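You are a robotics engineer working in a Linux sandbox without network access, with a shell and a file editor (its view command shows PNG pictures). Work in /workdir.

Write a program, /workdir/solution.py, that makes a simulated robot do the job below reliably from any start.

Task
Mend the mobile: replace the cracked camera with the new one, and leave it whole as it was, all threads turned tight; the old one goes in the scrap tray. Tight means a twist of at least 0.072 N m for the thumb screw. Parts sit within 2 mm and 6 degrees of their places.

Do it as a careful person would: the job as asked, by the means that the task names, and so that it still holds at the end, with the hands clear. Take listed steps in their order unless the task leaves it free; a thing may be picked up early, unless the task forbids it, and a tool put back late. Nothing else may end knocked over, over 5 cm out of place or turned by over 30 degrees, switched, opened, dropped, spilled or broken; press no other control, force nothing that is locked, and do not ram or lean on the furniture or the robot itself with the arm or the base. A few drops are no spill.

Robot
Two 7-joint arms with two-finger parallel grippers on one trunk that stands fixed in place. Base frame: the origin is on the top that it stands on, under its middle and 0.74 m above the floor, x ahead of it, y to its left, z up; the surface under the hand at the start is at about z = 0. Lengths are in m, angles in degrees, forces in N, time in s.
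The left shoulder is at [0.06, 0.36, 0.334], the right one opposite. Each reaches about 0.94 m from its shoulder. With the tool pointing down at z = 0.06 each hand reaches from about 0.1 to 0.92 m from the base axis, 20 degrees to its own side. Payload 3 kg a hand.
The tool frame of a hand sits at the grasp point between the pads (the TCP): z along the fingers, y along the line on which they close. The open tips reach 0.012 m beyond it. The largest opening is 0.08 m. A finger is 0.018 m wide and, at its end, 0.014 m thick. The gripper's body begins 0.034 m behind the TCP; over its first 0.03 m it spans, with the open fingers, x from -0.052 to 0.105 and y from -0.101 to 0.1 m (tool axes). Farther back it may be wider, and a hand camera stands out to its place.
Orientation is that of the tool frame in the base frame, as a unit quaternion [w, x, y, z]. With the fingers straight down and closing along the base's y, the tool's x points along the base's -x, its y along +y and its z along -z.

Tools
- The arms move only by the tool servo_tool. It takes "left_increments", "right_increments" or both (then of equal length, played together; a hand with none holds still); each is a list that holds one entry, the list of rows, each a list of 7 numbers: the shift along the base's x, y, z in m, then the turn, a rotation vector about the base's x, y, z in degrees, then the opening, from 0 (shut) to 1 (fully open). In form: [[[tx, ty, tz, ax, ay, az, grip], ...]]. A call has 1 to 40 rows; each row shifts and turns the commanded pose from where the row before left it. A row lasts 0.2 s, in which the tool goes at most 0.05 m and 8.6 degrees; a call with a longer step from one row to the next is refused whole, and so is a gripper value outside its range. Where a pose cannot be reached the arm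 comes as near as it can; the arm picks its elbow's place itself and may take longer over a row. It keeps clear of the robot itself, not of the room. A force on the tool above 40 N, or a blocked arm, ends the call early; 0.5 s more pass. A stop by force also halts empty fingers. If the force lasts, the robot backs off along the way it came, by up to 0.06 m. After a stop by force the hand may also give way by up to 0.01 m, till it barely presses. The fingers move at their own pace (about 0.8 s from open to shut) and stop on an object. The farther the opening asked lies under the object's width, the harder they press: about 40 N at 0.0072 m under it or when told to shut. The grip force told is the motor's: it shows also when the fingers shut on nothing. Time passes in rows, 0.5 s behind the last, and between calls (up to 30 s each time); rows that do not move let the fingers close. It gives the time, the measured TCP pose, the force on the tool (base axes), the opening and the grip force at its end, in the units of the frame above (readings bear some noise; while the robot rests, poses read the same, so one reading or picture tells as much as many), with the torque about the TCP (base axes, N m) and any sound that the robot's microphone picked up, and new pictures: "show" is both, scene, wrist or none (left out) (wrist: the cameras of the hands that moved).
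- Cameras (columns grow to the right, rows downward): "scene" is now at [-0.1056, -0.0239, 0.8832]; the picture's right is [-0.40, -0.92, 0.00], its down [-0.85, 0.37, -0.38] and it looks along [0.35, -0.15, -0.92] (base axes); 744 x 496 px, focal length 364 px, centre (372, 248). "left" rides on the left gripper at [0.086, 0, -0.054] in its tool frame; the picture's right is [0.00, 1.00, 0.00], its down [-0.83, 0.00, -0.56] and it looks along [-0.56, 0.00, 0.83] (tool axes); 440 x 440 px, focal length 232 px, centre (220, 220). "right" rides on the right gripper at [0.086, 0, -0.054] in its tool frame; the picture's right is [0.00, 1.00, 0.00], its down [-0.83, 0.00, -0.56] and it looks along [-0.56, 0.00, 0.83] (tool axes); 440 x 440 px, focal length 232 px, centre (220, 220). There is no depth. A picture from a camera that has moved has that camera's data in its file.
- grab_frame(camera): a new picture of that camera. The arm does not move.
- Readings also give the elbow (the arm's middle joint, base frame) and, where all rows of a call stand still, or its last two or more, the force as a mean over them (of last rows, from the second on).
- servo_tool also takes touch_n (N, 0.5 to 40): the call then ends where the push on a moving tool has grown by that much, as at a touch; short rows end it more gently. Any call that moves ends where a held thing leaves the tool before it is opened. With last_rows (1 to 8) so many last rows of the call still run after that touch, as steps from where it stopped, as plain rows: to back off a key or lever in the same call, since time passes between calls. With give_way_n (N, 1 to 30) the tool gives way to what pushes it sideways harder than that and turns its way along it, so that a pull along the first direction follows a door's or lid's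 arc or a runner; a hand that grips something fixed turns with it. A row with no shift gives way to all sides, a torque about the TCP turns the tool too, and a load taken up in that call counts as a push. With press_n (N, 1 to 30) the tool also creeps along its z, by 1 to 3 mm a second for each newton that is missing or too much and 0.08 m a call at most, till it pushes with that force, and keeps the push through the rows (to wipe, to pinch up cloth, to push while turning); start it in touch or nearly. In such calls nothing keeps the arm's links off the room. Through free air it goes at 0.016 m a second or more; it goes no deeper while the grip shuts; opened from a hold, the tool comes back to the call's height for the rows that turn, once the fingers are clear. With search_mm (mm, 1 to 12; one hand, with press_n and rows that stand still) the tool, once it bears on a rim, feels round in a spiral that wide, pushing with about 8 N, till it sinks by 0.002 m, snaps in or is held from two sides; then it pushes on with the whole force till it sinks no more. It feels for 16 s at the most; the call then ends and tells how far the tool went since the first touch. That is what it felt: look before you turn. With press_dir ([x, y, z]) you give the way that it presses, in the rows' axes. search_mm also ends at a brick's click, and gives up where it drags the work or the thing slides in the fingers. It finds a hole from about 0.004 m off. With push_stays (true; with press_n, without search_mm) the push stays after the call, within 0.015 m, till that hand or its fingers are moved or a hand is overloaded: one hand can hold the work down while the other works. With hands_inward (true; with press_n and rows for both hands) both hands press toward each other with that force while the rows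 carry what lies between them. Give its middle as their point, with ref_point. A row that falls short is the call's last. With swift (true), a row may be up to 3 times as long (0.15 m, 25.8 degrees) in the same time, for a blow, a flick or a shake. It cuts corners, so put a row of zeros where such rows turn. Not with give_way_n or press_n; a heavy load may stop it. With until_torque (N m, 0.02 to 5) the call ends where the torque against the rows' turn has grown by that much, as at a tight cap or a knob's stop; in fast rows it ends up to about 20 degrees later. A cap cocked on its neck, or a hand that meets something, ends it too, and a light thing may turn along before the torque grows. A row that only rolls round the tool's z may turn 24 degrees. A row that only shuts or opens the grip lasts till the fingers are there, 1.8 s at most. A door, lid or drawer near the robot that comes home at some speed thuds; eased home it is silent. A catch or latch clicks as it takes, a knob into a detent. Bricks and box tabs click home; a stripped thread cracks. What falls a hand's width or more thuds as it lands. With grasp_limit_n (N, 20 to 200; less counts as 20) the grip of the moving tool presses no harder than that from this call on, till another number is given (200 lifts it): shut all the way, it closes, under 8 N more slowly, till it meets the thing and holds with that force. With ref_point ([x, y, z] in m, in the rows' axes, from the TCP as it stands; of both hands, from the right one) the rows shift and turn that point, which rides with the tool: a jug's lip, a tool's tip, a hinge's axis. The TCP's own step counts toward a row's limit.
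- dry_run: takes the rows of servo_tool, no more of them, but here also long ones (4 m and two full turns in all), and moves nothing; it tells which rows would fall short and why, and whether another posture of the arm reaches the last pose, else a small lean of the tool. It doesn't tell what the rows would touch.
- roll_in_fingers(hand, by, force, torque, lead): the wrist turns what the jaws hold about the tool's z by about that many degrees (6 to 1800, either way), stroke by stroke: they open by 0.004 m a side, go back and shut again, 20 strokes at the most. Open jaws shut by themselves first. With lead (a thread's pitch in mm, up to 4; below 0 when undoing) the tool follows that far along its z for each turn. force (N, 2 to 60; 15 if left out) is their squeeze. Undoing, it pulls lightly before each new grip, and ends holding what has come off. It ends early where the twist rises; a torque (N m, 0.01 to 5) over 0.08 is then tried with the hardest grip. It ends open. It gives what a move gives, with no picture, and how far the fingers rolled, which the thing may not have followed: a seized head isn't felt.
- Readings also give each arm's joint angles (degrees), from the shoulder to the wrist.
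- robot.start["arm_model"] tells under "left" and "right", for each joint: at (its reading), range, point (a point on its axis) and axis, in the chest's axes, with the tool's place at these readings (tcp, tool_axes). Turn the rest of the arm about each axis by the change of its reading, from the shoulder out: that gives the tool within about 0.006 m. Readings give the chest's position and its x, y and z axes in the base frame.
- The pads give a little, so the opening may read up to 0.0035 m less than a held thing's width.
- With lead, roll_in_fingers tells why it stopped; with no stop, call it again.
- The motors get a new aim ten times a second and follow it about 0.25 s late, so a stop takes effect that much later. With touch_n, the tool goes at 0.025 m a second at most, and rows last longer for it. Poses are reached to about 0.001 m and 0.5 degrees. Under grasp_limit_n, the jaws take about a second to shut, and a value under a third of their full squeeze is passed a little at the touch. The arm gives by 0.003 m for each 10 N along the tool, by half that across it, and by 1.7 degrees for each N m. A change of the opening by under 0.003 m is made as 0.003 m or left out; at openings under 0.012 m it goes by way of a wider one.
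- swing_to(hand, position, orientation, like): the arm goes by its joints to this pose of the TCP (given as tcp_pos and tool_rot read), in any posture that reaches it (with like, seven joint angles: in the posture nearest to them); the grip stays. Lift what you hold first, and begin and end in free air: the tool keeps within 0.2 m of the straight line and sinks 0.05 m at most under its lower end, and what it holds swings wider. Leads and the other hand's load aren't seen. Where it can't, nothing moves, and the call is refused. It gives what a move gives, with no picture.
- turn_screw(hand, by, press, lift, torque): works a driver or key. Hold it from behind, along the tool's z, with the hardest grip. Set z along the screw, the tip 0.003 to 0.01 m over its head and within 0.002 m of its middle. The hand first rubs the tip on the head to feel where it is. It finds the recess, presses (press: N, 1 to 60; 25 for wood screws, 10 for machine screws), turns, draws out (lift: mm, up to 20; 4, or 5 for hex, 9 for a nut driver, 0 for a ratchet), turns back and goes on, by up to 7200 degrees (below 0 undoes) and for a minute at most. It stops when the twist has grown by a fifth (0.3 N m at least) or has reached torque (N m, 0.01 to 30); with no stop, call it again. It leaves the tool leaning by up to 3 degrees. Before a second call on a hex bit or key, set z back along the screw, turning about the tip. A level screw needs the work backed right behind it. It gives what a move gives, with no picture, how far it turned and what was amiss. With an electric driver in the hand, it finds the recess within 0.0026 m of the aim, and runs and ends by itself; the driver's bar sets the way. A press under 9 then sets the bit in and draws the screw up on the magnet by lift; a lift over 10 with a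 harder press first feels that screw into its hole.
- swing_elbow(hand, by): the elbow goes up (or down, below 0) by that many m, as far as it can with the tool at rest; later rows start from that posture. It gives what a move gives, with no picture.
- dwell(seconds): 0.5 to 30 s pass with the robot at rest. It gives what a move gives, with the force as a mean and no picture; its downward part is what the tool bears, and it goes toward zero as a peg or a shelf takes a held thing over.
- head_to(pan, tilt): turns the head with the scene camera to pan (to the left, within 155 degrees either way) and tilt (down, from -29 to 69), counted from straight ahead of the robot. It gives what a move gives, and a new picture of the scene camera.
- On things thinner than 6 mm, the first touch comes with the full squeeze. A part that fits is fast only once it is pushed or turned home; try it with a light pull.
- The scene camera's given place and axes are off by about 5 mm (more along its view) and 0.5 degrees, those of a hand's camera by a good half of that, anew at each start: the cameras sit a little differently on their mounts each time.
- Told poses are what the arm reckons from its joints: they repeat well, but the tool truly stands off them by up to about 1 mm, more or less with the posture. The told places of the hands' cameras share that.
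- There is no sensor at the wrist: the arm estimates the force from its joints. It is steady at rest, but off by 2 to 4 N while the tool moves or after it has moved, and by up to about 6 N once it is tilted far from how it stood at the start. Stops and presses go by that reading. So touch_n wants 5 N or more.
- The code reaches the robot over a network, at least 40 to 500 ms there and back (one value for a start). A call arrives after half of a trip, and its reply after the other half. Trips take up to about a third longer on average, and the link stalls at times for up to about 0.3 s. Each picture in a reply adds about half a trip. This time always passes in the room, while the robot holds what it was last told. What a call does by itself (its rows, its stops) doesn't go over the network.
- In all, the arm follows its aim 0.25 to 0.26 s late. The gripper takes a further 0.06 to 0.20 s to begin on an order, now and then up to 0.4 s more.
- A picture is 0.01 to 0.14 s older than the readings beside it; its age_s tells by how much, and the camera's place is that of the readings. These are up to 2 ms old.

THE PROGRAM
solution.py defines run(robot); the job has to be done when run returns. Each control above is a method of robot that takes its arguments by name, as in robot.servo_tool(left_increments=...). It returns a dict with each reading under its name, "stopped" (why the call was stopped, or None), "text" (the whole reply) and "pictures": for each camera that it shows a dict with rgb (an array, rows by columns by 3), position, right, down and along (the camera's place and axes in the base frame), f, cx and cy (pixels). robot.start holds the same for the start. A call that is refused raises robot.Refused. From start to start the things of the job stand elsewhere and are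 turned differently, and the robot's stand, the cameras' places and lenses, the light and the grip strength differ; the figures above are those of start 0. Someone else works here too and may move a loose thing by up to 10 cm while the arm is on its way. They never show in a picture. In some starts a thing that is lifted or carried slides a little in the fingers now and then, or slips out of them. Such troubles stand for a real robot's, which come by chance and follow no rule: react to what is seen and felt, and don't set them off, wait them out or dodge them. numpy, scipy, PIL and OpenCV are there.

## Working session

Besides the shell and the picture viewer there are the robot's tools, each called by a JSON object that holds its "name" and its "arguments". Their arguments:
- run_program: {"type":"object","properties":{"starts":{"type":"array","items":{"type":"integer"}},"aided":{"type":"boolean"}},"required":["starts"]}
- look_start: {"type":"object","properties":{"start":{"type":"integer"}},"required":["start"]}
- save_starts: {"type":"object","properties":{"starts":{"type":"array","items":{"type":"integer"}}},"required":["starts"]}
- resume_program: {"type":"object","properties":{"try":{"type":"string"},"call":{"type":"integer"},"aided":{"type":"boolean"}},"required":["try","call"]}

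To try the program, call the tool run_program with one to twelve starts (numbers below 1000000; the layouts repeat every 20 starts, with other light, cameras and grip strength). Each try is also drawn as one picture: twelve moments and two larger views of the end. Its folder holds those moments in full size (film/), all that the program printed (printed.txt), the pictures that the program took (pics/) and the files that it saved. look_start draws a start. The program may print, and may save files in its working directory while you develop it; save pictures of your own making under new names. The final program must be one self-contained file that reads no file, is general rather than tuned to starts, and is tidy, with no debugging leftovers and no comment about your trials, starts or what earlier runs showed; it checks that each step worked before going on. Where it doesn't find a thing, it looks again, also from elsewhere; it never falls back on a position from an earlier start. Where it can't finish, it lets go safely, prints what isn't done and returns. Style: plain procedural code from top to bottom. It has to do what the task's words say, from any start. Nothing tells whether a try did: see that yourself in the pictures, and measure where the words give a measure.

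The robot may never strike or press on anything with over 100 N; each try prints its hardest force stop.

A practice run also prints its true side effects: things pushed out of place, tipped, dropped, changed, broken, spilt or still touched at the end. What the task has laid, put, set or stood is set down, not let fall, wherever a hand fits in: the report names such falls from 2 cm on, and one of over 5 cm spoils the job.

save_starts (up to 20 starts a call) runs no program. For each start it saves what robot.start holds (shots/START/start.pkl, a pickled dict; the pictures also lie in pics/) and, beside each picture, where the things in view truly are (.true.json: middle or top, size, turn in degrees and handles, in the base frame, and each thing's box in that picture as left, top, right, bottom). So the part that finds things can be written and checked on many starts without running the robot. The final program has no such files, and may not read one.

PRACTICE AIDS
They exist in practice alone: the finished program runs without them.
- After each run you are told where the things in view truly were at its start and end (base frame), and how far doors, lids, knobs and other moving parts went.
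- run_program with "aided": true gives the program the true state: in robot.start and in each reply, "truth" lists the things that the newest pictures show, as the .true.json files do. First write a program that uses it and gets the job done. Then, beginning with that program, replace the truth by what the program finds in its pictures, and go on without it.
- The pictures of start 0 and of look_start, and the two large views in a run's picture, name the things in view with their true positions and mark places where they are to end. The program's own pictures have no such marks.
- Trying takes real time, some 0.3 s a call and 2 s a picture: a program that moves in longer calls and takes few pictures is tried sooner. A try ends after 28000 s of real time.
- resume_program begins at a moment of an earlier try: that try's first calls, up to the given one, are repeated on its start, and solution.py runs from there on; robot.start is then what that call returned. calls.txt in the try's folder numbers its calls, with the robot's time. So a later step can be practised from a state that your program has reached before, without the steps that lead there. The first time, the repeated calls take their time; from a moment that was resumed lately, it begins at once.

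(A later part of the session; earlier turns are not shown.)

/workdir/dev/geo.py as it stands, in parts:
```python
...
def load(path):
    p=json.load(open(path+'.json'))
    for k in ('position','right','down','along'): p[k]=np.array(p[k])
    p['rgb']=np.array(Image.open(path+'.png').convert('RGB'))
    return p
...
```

View /workdir/dev/m.png

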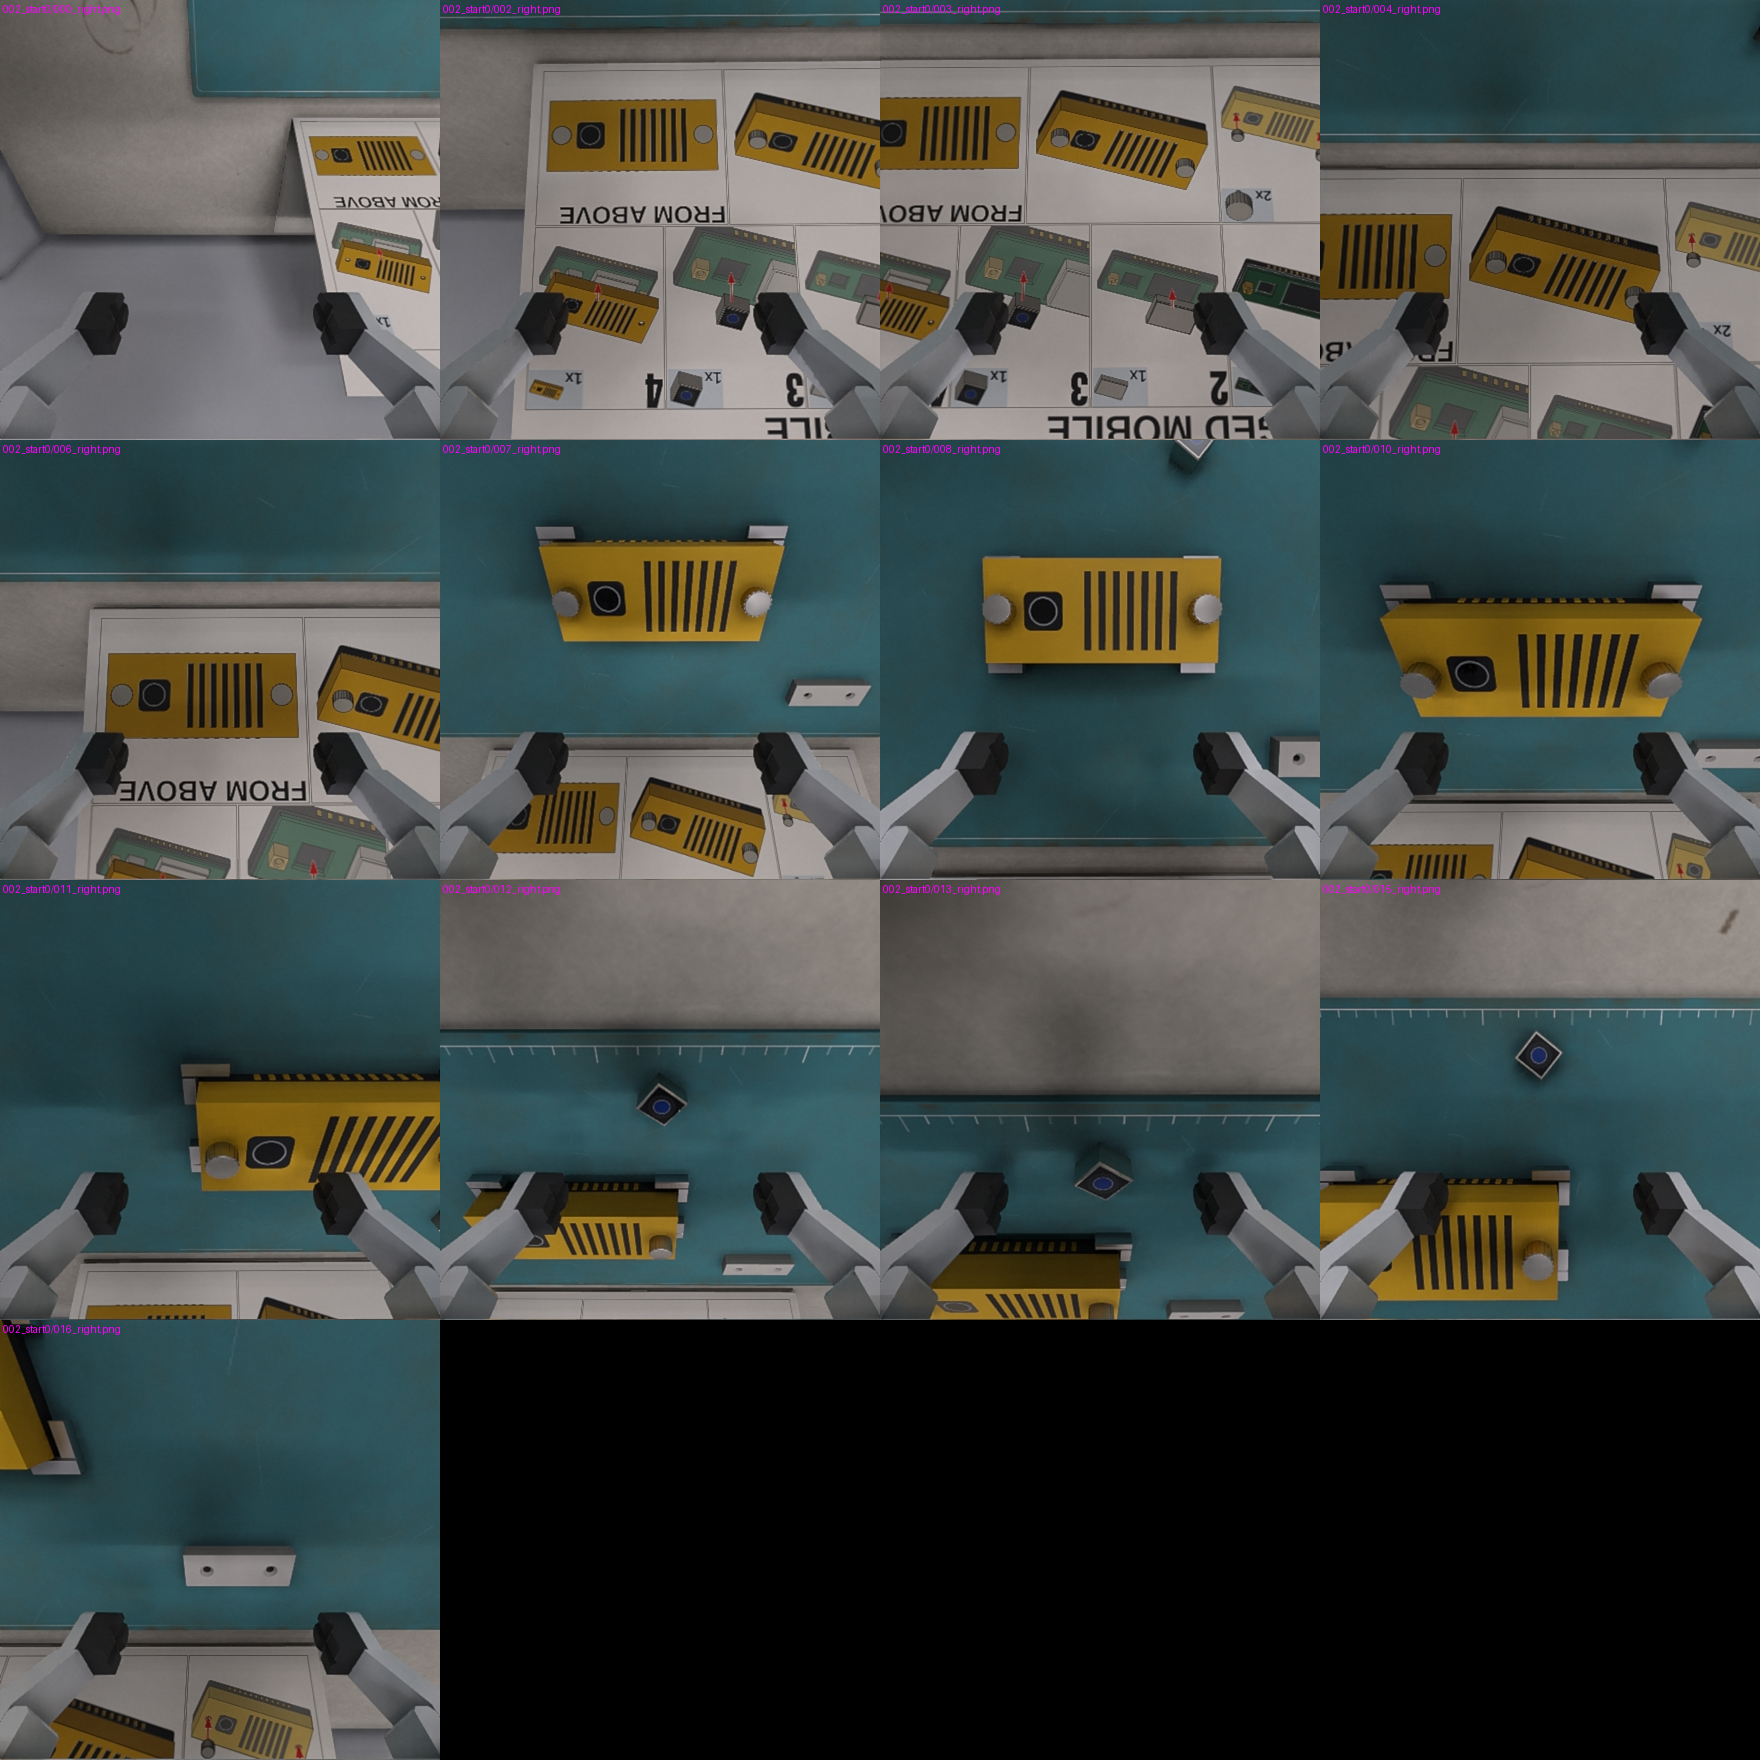

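```bash
cd /workdir && python3 - <<'E'
import pickle,numpy as np,json
s=pickle.load(open('shots/0/start.pkl','rb'))
print(s.keys())
for h in ('left','right'):
    m=s['arm_model'][h]
    print(m if not isinstance(m,dict) else {k:m[k] for k in m})
for i in range(20):
    t=json.load(open(f'shots/{i}/pics/000_scene.true.json'))['things']
    d={x['name']:x for x in t}
    g=lambda n:(d[n]['centre'][:2],d[n]['yaw']) if n in d else None
    print(i,g('yellow back cover'),g('new camera'),g('scrap tray'))
E
cat runs/006_start0/calls.txt | cut -c1-200 | head -40
```

```text
dict_keys(['stopped', 'text', 'time_s', 'left_tcp_pos', 'left_tool_rot', 'left_ft_force', 'left_moment', 'left_gripper_width', 'left_finger_force', 'left_joint angles', 'left_elbow', 'right_tcp_pos', 'right_tool_rot', 'right_ft_force', 'right_moment', 'right_gripper_width', 'right_finger_force', 'right_joint angles', 'right_elbow', 'chest position', 'chest axes', 'head pan, tilt', 'pictures', 'arm_model'])
{'at': [19.32, -5.61, 6.13, 125.92, 0.72, 59.69, 25.2], 'range': [[-164.0, 164.0], [-99.0, 99.0], [-164.0, 164.0], [6.0, 174.0], [-164.0, 164.0], [-33.0, 179.0], [-209.0, 119.0]], 'point': [[0.06, 0.36, 0.0], [0.06, 0.36, 0.0], [0.0309, 0.3702, 0.3145], [0.105, 0.3349, 0.3225], [0.4425, 0.1759, 0.1998], [0.4425, 0.1759, 0.1998], [0.5221, 0.1386, 0.0927]], 'axis': [[0.0, 0.0, -1.0], [0.3308, 0.9437, 0.0], [0.0922, -0.0323, -0.9952], [0.4292, 0.9032, 0.0104], [-0.7817, 0.3657, 0.5051], [0.4235, 0.9059, -0.0004], [0.0006, 0.0002, 1.0]], 'slides': [False, False, False, False, False, False, False], 'tcp': [0.5221, 0.1386, -0.0073], 'tool_axes': [[-1.0, -0.0025, 0.0006], [-0.0025, 1.0, -0.0002], [-0.0006, -0.0002, -1.0]]}
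{'at': [1.64, -13.57, 4.09, 140.76, 1.11, 52.75, 4.8], 'range': [[-164.0, 164.0], [-99.0, 99.0], [-164.0, 164.0], [6.0, 174.0], [-164.0, 164.0], [-33.0, 179.0], [-209.0, 119.0]], 'point': [[0.06, -0.36, 0.0], [0.06, -0.36, 0.0], [-0.0141, -0.3621, 0.3072], [0.0657, -0.354, 0.3265], [0.4199, -0.3219, 0.1599], [0.4199, -0.3219, 0.1599], [0.5077, -0.3145, 0.053]], 'axis': [[0.0, 0.0, 1.0], [-0.0286, 0.9996, 0.0], [-0.2345, -0.0067, 0.9721], [-0.0978, 0.9951, -0.0167], [0.7934, 0.0678, -0.6049], [-0.0862, 0.9963, -0.0014], [0.0007, -0.0013, -1.0]], 'slides': [False, False, False, False, False, False, False], 'tcp': [0.5077, -0.3146, -0.047], 'tool_axes': [[-1.0, -0.0025, -0.0007], [-0.0025, 1.0, -0.0013], [0.0007, -0.0013, -1.0]]}
0 ([0.295, -0.02], -90.0) ([0.192, 0.036], -38.0) ([0.253, -0.256], 31.0)
1 ([0.295, 0.08], -90.0) ([0.162, -0.102], -5.0) ([0.254, -0.112], -114.0)
2 ([0.345, -0.02], -90.0) ([0.271, -0.042], -92.0) ([0.303, -0.154], -82.0)
3 ([0.345, -0.02], -90.0) ([0.294, -0.124], 69.0) ([0.216, -0.203], 13.0)
4 ([0.295, 0.08], -90.0) ([0.2, -0.007], 50.0) ([0.375, -0.14], -90.0)
5 ([0.295, 0.03], -90.0) ([0.204, -0.112], -80.0) ([0.375, -0.19], -90.0)
6 ([0.295, 0.03], -90.0) ([0.241, -0.153], 150.0) ([0.375, -0.19], -90.0)
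7 ([0.295, -0.02], -90.0) ([0.192, -0.084], -132.0) None
8 ([0.345, 0.03], -90.0) ([0.304, -0.187], -146.0) ([0.425, -0.19], -90.0)
9 ([0.295, -0.02], -90.0) ([0.211, 0.045], -114.0) ([0.258, -0.246], 33.0)
10 ([0.295, 0.03], -90.0) ([0.254, -0.102], -179.0) None
11 ([0.295, 0.08], -90.0) ([0.24, 0.124], 154.0) ([0.261, -0.162], 136.0)
12 ([0.345, 0.03], -90.0) ([0.283, -0.002], -99.0) ([0.351, -0.202], 165.0)
13 ([0.295, 0.08], -90.0) ([0.255, -0.166], -139.0) ([0.375, -0.14], -90.0)
14 ([0.295, 0.03], -90.0) ([0.175, -0.141], -33.0) ([0.259, -0.134], 74.0)
15 ([0.345, 0.03], -90.0) ([0.301, -0.1], 69.0) ([0.323, -0.206], -150.0)
16 ([0.295, 0.03], -90.0) ([0.191, -0.125], -71.0) ([0.375, -0.19], -90.0)
17 ([0.295, 0.03], -90.0) ([0.221, -0.082], 18.0) ([0.267, -0.203], 153.0)
18 ([0.295, 0.03], -90.0) ([0.203, 0.122], -26.0) ([0.375, -0.19], -90.0)
19 ([0.295, 0.03], -90.0) ([0.224, 0.124], 28.0) None
1 1.7 s servo_tool
2 4.0 s servo_tool
3 5.4 s servo_tool
4 6.3 s servo_tool
5 9.5 s servo_tool
6 9.7 s grab_frame
7 24.8 s roll_in_fingers
8 25.1 s grab_frame
9 28.2 s servo_tool
10 31.4 s servo_tool
11 31.6 s grab_frame
12 47.7 s roll_in_fingers
13 48.0 s grab_frame
14 50.0 s servo_tool
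15 53.2 s servo_tool
16 53.5 s grab_frame
17 72.5 s roll_in_fingers
18 72.8 s grab_frame
19 74.1 s servo_tool
20 76.5 s servo_tool
21 78.6 s servo_tool
22 79.7 s servo_tool
23 80.9 s servo_tool
24 81.8 s servo_tool
25 83.4 s servo_tool
26 88.1 s servo_tool
27 89.1 s servo_tool
28 91.6 s servo_tool
29 93.7 s servo_tool
30 94.7 s servo_tool
31 95.8 s servo_tool
32 96.8 s servo_tool
33 98.4 s servo_tool
34 99.6 s servo_tool
35 100.6 s servo_tool
36 101.8 s servo_tool
37 103.8 s servo_tool
38 105.0 s servo_tool
39 106.1 s servo_tool
40 107.1 s servo_tool
```

```bash
cd /workdir && cat > dev/skel.py <<'E'
import numpy as np, cv2, pickle
from scipy.spatial.transform import Rotation as Rot
DOWN = np.diag([-1.0, 1.0, -1.0])
SH = {'left': np.array([0.06, 0.36]), 'right': np.array([0.06, -0.36])}
S = {}
LOG = []
def note(r):
    S['r'] = r
    return r
def pose(hand):
    r = S['r']; q = r[hand + '_tool_rot']
    return np.array(r[hand + '_tcp_pos']), Rot.from_quat([q[1], q[2], q[3], q[0]]).as_matrix()
def ori(yaw):
    return Rot.from_euler('z', yaw, degrees=True).as_matrix() @ DOWN
def yaw_of(R, near=0):
    y = np.degrees(np.arctan2(-R[1, 0], -R[0, 0]))
    return y + 360 * np.round((near - y) / 360)
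def show(hand, tag=''):
    r = S['r']; p, R = pose(hand); c = S[hand]
    print(tag, hand[0], 't', r['time_s'], r[hand + '_tcp_pos'], 'err', np.round((p - c['p']) * 1000, 1), 'rot', np.round(Rot.from_matrix(R @ ori(c['yaw']).T).as_rotvec(degrees=True), 2), 'F', r[hand + '_ft_force'], 'w', r[hand + '_gripper_width'], r[hand + '_finger_force'], 'J', [round(j) for j in r[hand + '_joint angles']], r['stopped'] or '')
    for l in r['text'].split('\n'):
        if not l.startswith(('left', 'right', 'time', 'chest', 'head', 'stopped')): print('    >>', l)
def send(hand, rows, tag='', **kw):
    c = S[hand]
    r = note(S['robot'].servo_tool(**{hand + '_increments': [[[float(v) for v in x] for x in rows]]}, **kw))
    a = np.array(rows)
    c['p'] = c['p'] + a[:, :3].sum(0); c['yaw'] += a[:, 5].sum(); c['g'] = a[-1, 6]
    if r['stopped']:
        p, R = pose(hand)
        if 'touch_n' in kw and not a[:, :2].any(): c['p'][2] = p[2]
        else:
            c['p'] = p; c['yaw'] = yaw_of(R, c['yaw'])
    show(hand, tag)
    return r
def go(hand, p=None, yaw=None, grip=None, step=0.04, tag='go', **kw):
    c = S[hand]
    d = np.zeros(3) if p is None else np.array(p) - c['p']
    w = 0 if yaw is None else yaw - c['yaw']
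    g = c['g'] if grip is None else grip
    n = int(max(1, np.ceil(np.linalg.norm(d) / step), np.ceil(abs(w) / (8 if d.any() else 22.5))))
    return send(hand, [[*(d / n), 0, 0, w / n, g]] * n, tag, **kw)
def rise(hand, z, step=0.02, **kw):
    return go(hand, [*S[hand]['p'][:2], z], step=step, tag='rise', **kw)
def touch(hand, z, n=7):
    return rise(hand, z, 0.001, touch_n=n)
def grip(hand, g, **kw):
    return send(hand, [[0, 0, 0, 0, 0, 0, g]], 'grip', **kw)
def look(hand, tag):
    r0 = S['r']
    r = note(S['robot'].grab_frame(camera=hand))
    show(hand, 'look ' + tag)
    LOG.append(dict(tag=tag, hand=hand, pic=r['pictures'][hand], pos=r[hand + '_tcp_pos'], rot=r[hand + '_tool_rot'], width=r[hand + '_gripper_width'], joints=r[hand + '_joint angles'], truth=r.get('truth')))
    for t in r['truth']:
        if t['name'] in ('thumb screw', 'yellow back cover', 'new camera', 'cracked camera', 'rugged mobile', 'scrap tray'):
            print('      ', t['name'], t['centre'], t['yaw'], t['tilt'], t['foot_top_z'])
    return r
def things(r, name):
    return [t for t in r['truth'] if t['name'] == name]
def mid(hand, p):
    d = np.array(p[:2]) - SH[hand]
    return np.degrees(np.arctan2(d[1], d[0])) + (45 if hand == 'right' else -45)
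def pick_yaw(yaw, period, near):
    return yaw + period * np.round((near - yaw) / period)
def park(hand):
    rise(hand, max(S[hand]['p'][2], 0.16), 0.04)
    go(hand, [0.42, 0.36 if hand == 'left' else -0.33, 0.28], 0)
def calib(hand, c):
    s = 1 if hand == 'right' else -1
    go(hand, [c[0], c[1] - 0.1 * s, 0.22], 0)
    look(hand, 'high')
    for y in (0, 90, 180):
        go(hand, [*c, 0.09], s * y, 1.0)
        look(hand, 'calib')
    go(hand, [*c, 0.09], s * 240)
    look(hand, 'calib')
def run_main(robot):
    try:
        main(robot)
    finally:
        pickle.dump(LOG, open('log.pkl', 'wb'))
def init(robot):
    S['robot'] = robot
    note(robot.start)
    for h in ('left', 'right'):
        p, R = pose(h)
        S[h] = dict(p=p, yaw=yaw_of(R, mid(h, p)), g=1.0 if S['r'][h + '_gripper_width'] > 0.07 else 0.0 if S['r'][h + '_finger_force'] > 5 else S['r'][h + '_gripper_width'] / 0.08)
def main(robot):
    init(robot)
    t = things(robot.start, 'yellow back cover')[0]
    c = np.array(t['centre'][:2])
    park('left'); park('right')
    r = note(robot.head_to(pan=0, tilt=66))
    LOG.append(dict(tag='scene', hand='scene', pic=r['pictures']['scene'], truth=r['truth']))
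    S['cube'] = things(r, 'new camera')[0]; S['tray'] = things(r, 'scrap tray')[0]
    calib('left', c); park('left'); calib('right', c)
    h = 'right'
    for s, dy in ((1, 0.17), (-1, 0.13)):
        xy = c + [0, s * 0.0555]
        go(h, [*xy, 0.075], -10, 0.3); look(h, 'screw')
        rise(h, 0.0455, 0.01); look(h, 'screw low')
        for k in range(11):
            send(h, [[0, 0, 0, 0, 0, 0, 0]] + [[0, 0, 0.0007 / 16 * (k < 9), 0, 0, 22.5, 0]] * 10 + [[0, 0, 0, 0, 0, 0, 0.3]] + [[0, 0, 0, 0, 0, -22.5, 0.3]] * 10, 'undo', grasp_limit_n=200 if k == 0 else 20)
        go(h, yaw=0); look(h, 'screw undone')
        grip(h, 0, grasp_limit_n=25); look(h, 'screw gripped')
        rise(h, 0.064, 0.004); look(h, 'screw lifted')
        hole = c + [0.0955, dy]
        go(h, [*hole, 0.064]); look(h, 'over rest')
        rise(h, 0.042, 0.01); look(h, 'over rest low')
        touch(h, 0.026); grip(h, 0.3); look(h, 'parked'); rise(h, 0.075); look(h, 'rest')
    # cover
    go(h, [*c, 0.075], 90, 1.0); r = look(h, 'cover')
    rise(h, 0.031, 0.01); look(h, 'cover low'); grip(h, 0, grasp_limit_n=25); look(h, 'cover gripped')
    rise(h, 0.055, 0.004); look(h, 'cover lifted')
    spot = c + [-0.01, 0.215]
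    go(h, [*spot, 0.055]); look(h, 'cover carried')
    rise(h, 0.028, 0.01); touch(h, 0.018); grip(h, 1.0); rise(h, 0.075); look(h, 'cover parked')
    park(h)
    h = 'left'
    pocket = c + [0, -0.0333]
    go(h, [*pocket, 0.12], -90, 0.4); rise(h, 0.075); look(h, 'open')
    rise(h, 0.05); look(h, 'open low')
    rise(h, 0.0315, 0.01); look(h, 'old low'); grip(h, 0, grasp_limit_n=25); look(h, 'old gripped')
    rise(h, 0.048, 0.004); look(h, 'old lifted')
    rise(h, 0.06)
    ty = np.array(S['tray']['centre'][:2])
    go(h, [*ty, 0.06], -45); r = look(h, 'tray')
    t = things(r, 'scrap tray')
    if t: go(h, [*t[0]['centre'][:2], 0.06])
    rise(h, 0.032, 0.01); touch(h, 0.02); grip(h, 0.4); rise(h, 0.09); look(h, 'scrapped')
    q = np.array(S['cube']['centre'][:2])
    h2 = max(SH, key=lambda k: np.linalg.norm(q - SH[k]))
    if h2 != h: park(h)
    h = h2; s = 1 if h == 'right' else -1
    y = pick_yaw(S['cube']['yaw'], 90, s * (170 if q[0] < 0.22 else 90))
    go(h, [*q, 0.12], y, 0.45); r = look(h, 'cube high')
    t = things(r, 'new camera')[0]; q = np.array(t['centre'][:2]); y = pick_yaw(t['yaw'], 90, y)
    go(h, [*q, 0.06], y); r = look(h, 'cube')
    t = things(r, 'new camera')[0]; q = np.array(t['centre'][:2]); y = pick_yaw(t['yaw'], 90, y)
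    go(h, [*q, 0.045], y); look(h, 'cube low')
    rise(h, 0.0225, 0.01); look(h, 'cube between'); grip(h, 0, grasp_limit_n=25); look(h, 'cube gripped')
    rise(h, 0.06, 0.01); look(h, 'cube lifted')
    go(h, [*pocket, 0.06], s * 90); look(h, 'over pocket')
    rise(h, 0.047); look(h, 'over pocket low')
    rise(h, 0.038, 0.005); look(h, 'at pocket'); touch(h, 0.026); look(h, 'in pocket'); grip(h, 0.4); rise(h, 0.075); look(h, 'seated')
    if h != 'right': park(h)
    h = 'right'
    go(h, [*spot, 0.12], 90, 1.0); rise(h, 0.075); r = look(h, 'cover parked')
    t = things(r, 'yellow back cover')[0]; q = np.array(t['centre'][:2]); y = pick_yaw(t['yaw'], 180, 90)
    go(h, [*q, 0.05], y); rise(h, 0.022, 0.01); grip(h, 0, grasp_limit_n=25); look(h, 'cover gripped')
    rise(h, 0.06, 0.01); look(h, 'cover lifted')
    go(h, [*c, 0.06], 90); look(h, 'cover over phone')
    rise(h, 0.047, 0.01); touch(h, 0.025); look(h, 'cover on'); grip(h, 1.0); rise(h, 0.075); look(h, 'cover closed')
    for s, dy in ((-1, 0.13), (1, 0.17)):
        hole = c + [0.0955, dy]
        go(h, [*hole, 0.075], 0, 0.3); look(h, 'rest')
        rise(h, 0.05); look(h, 'rest low')
        rise(h, 0.028, 0.01); look(h, 'rest between'); grip(h, 0, grasp_limit_n=25); look(h, 'screw gripped')
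        rise(h, 0.064, 0.006); look(h, 'screw lifted')
        xy = c + [0, s * 0.0555]
        go(h, [*xy, 0.064]); look(h, 'over hole')
        go(h, yaw=215); look(h, 'over hole')
        rise(h, 0.058, 0.003); touch(h, 0.042); look(h, 'in hole')
        for k in range(12):
            send(h, [[0, 0, 0, 0, 0, 0, 0]] + [[0, 0, -0.0007 / 16 * (S[h]['p'][2] > 0.0457), 0, 0, -22.5, 0]] * 10 + [[0, 0, 0, 0, 0, 0, 0.3]] + [[0, 0, 0, 0, 0, 22.5, 0.3]] * 10, 'do up', grasp_limit_n=20)
            if k in (0, 1, 2, 5, 8, 9, 10, 11): look(h, 'turning')
        r = note(robot.roll_in_fingers(hand=h, by=90, force=20, torque=0.11, lead=0.7)); show(h, 'roll')
        p, R = pose(h); S[h].update(p=p, yaw=yaw_of(R, 150), g=0.3)
        look(h, 'tight')
        rise(h, 0.075); look(h, 'done')
    park(h)
def run(robot):
    run_main(robot)
E
cp dev/skel.py solution.py
```

```text
(no output)
```

{"name": "run_program", "arguments": {"starts": [0], "aided": true}}

```text
start 0: the program crashed; ended at 10 s after 7 calls; force stops 0; side effects: none; picture: runs/012_start0/film.png
truly, at the start (base frame, m): new camera middle [0.192, 0.036, 0.013], turned -38.0 degrees; yellow back cover middle [0.295, -0.02, 0.023], turned -90.0 degrees; thumb screw middle [0.295, 0.036, 0.032], turned -90.0 degrees; thumb screw middle [0.295, -0.075, 0.032], turned -90.0 degrees; scrap top [0.253, -0.256, 0.01], turned 31.0 degrees; rugged mobile leaflet middle [0.58, -0.008, 0.133], turned -90.0 degrees; scrap tray middle [0.253, -0.256, 0.017], turned 31.0 degrees; teal work mat middle [0.31, -0.02, 0.008], turned -90.0 degrees; rugged mobile middle [0.295, -0.02, 0.018], turned -90.0 degrees
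truly, at the end (base frame, m): new camera middle [0.192, 0.036, 0.013], turned -38.0 degrees; yellow back cover middle [0.295, -0.02, 0.023], turned -90.0 degrees; thumb screw middle [0.295, 0.036, 0.032], turned -90.0 degrees; thumb screw middle [0.295, -0.075, 0.032], turned -90.0 degrees; scrap top [0.253, -0.256, 0.01], turned 31.0 degrees; rugged mobile middle [0.295, -0.02, 0.018], turned -90.0 degrees; teal work mat middle [0.31, -0.02, 0.008], turned -90.0 degrees; rugged mobile leaflet middle [0.58, -0.008, 0.133], turned -90.0 degrees; scrap tray middle [0.253, -0.256, 0.017], turned 31.0 degrees
rise l t 0.9 [0.5219, 0.1385, 0.3268] err [ 0.1 -0.2  0. ] rot [0. 0. 0.] F [0.0, 0.1, 0.1] w 0.0801 0.1 J [19, -6, 6, 126, 1, 60, 25] 
go l t 3.2 [0.4203, 0.3595, 0.2799] err [ 0.3 -0.5 -0.1] rot [-0.11  0.    0.23] F [0.4, -0.9, -1.3] w 0.0801 0.1 J [8, -30, -8, 156, -5, 54, 4] 
rise r t 4.2 [0.5078, -0.3147, 0.2869] err [-0.1 -0.4  0. ] rot [-0.11 -0.    0.  ] F [0.3, 0.1, 0.4] w 0.0801 0.1 J [2, -14, 4, 141, 1, 53, 5] 
go r t 5.5 [0.4198, -0.3301, 0.2794] err [-0.2 -0.1 -0.6] rot [ 0.   -0.23  0.23] F [2.0, -0.3, 0.4] w 0.0801 0.0 J [2, -30, 3, 156, 2, 53, 3] 
go l t 9.5 [0.2953, 0.0795, 0.22] err [ 0.3 -0.5  0. ] rot [0.23 0.   0.23] F [-0.3, -0.4, 0.3] w 0.0801 0.0 J [29, -23, 23, 159, 12, 43, 41] 
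Traceback (most recent call last):
  File "solution.py", line 172, in run
    run_main(robot)
    ~~~~~~~~^^^^^^^
  File "solution.py", line 78, in run_main
    main(robot)
    ~~~~^^^^^^^
  File "solution.py", line 95, in main
    calib('left', c); park('left'); calib('right', c)
    ~~~~~^^^^^^^^^^^
  File "solution.py", line 70, in calib
    look(hand, 'high')
    ~~~~^^^^^^^^^^^^^^
  File "solution.py", line 51, in look
    show(hand, 'look ' + tag)
    ~~~~^^^^^^^^^^^^^^^^^^^^^
  File "solution.py", line 19, in show
    r = S['r']; p, R = pose(hand); c = S[hand]
                       ~~~~^^^^^^
  File "solution.py", line 11, in pose
    r = S['r']; q = r[hand + '_tool_rot']
                    ~^^^^^^^^^^^^^^^^^^^^
KeyError: 'left_tool_rot'
```

```bash
cd /workdir && python3 - <<'E'
s=open('dev/skel.py').read()
s=s.replace("""    r0 = S['r']
    r = note(S['robot'].grab_frame(camera=hand))
    show(hand, 'look ' + tag)
""","""    r = dict(note(S['robot'].dwell(seconds=0.5)))
    g = S['robot'].grab_frame(camera=hand)
    r['pictures'] = g['pictures']; r['truth'] = g['truth']
    show(hand, 'look ' + tag)
""")
open('dev/skel.py','w').write(s)
E
cp dev/skel.py solution.py
```

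```text
(no output)
```

{"name": "run_program", "arguments": {"starts": [0], "aided": true}}

```text
start 0: the program ran to its end; ended at 657 s after 344 calls; force stops 0; side effects: none; picture: runs/013_start0/film.png
truly, at the start (base frame, m): new camera middle [0.192, 0.036, 0.013], turned -38.0 degrees; yellow back cover middle [0.295, -0.02, 0.023], turned -90.0 degrees; thumb screw middle [0.295, 0.036, 0.032], turned -90.0 degrees; thumb screw middle [0.295, -0.075, 0.032], turned -90.0 degrees; scrap top [0.253, -0.256, 0.01], turned 31.0 degrees; rugged mobile leaflet middle [0.58, -0.008, 0.133], turned -90.0 degrees; scrap tray middle [0.253, -0.256, 0.017], turned 31.0 degrees; teal work mat middle [0.31, -0.02, 0.008], turned -90.0 degrees; rugged mobile middle [0.295, -0.02, 0.018], turned -90.0 degrees
truly, at the end (base frame, m): yellow back cover middle [0.295, -0.021, 0.023], turned -90.0 degrees; thumb screw middle [0.475, -0.013, 0.007], turned -180.0 degrees; thumb screw middle [0.295, -0.077, 0.032], turned 70.0 degrees; cracked camera middle [0.266, -0.22, 0.017], turned -53.0 degrees; scrap top [0.256, -0.252, 0.01], turned 29.0 degrees; scrap tray middle [0.256, -0.252, 0.017], turned 29.0 degrees; phone sleeve carton middle [0.605, 0.72, 0.043], turned -97.0 degrees; rugged mobile leaflet middle [0.58, -0.008, 0.133], turned -90.0 degrees; rugged mobile middle [0.295, -0.021, 0.018], turned -90.0 degrees; teal work mat middle [0.31, -0.021, 0.008], turned -90.0 degrees
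 r t 640.9 [0.2955, 0.036, 0.0532] err [0.5 0.5 5.2] rot [0.   0.   0.02] F [-0.7, 0.0, -1.1] w 0.0241 0.1 J [2, 33, 49, 139, -56, 30, -117] 
       new camera [0.295, -0.054, 0.022] -91.0 0 [0.015, 0.028]
       yellow back cover [0.295, -0.021, 0.023] -90.0 0 [0.015, 0.032]
       thumb screw [0.475, -0.013, 0.007] -180.0 90 [-0.001, 0.016]
       thumb screw [0.295, -0.077, 0.032] 70.0 0 [0.024, 0.041]
       cracked camera [0.266, -0.22, 0.017] -53.0 0 [0.01, 0.023]
       rugged mobile [0.295, -0.021, 0.018] -90.0 0 [0.006, 0.029]
       scrap tray [0.256, -0.252, 0.017] 29.0 0 [0.006, 0.028]
roll r t 644.4 [0.2955, 0.0361, 0.0531] err [0.5 0.6 5.1] rot [0.   0.   0.02] F [-0.6, 0.1, -1.0] w 0.0 23.5 J [2, 33, 49, 139, -56, 30, -117] the jaws are shut, and hold nothing
    >> fingers rolled: 0.0
    >> strokes: 0
look tight r t 645.7 [0.2955, 0.0361, 0.0531] err [0. 0. 0.] rot [0. 0. 0.] F [-0.6, 0.1, -1.0] w 0.0 23.5 J [2, 33, 49, 139, -56, 30, -117] 
       new camera [0.295, -0.054, 0.022] -91.0 0 [0.015, 0.028]
       yellow back cover [0.295, -0.021, 0.023] -90.0 0 [0.015, 0.032]
       thumb screw [0.475, -0.013, 0.007] -180.0 90 [-0.001, 0.016]
       thumb screw [0.295, -0.077, 0.032] 70.0 0 [0.024, 0.041]
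       cracked camera [0.266, -0.22, 0.017] -53.0 0 [0.01, 0.023]
       rugged mobile [0.295, -0.021, 0.018] -90.0 0 [0.006, 0.029]
       scrap tray [0.256, -0.252, 0.017] 29.0 0 [0.006, 0.028]
rise r t 647.3 [0.2954, 0.0362, 0.0754] err [-0.1  0.1  0.4] rot [ 0.    0.   -0.11] F [1.1, -1.3, -1.6] w 0.0241 0.0 J [-2, 30, 54, 141, -51, 31, -120] 
look done r t 648.5 [0.2952, 0.0364, 0.0752] err [-0.3  0.3  0.2] rot [0. 0. 0.] F [1.0, -1.3, -1.5] w 0.0241 0.1 J [-2, 30, 54, 141, -51, 31, -120] 
       new camera [0.295, -0.054, 0.022] -91.0 0 [0.015, 0.028]
       yellow back cover [0.295, -0.021, 0.023] -90.0 0 [0.015, 0.032]
       thumb screw [0.475, -0.013, 0.007] -180.0 90 [-0.001, 0.016]
       thumb screw [0.295, -0.077, 0.032] 70.0 0 [0.024, 0.041]
       cracked camera [0.266, -0.22, 0.017] -53.0 0 [0.01, 0.023]
       rugged mobile [0.295, -0.021, 0.018] -90.0 0 [0.006, 0.029]
       scrap tray [0.256, -0.252, 0.017] 29.0 0 [0.006, 0.028]
rise r t 650.4 [0.2953, 0.036, 0.1593] err [-0.2 -0.1 -0.7] rot [0. 0. 0.] F [0.2, -1.4, 0.1] w 0.0241 0.2 J [-24, 20, 80, 143, -33, 38, -132] 
go r t 656.5 [0.4196, -0.3308, 0.2785] err [-0.4 -0.8 -1.5] rot [-0.23 -0.11 -0.23] F [-1.3, 0.3, -0.7] w 0.0241 0.0 J [-133, 39, 138, 155, -29, 59, 28]
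```

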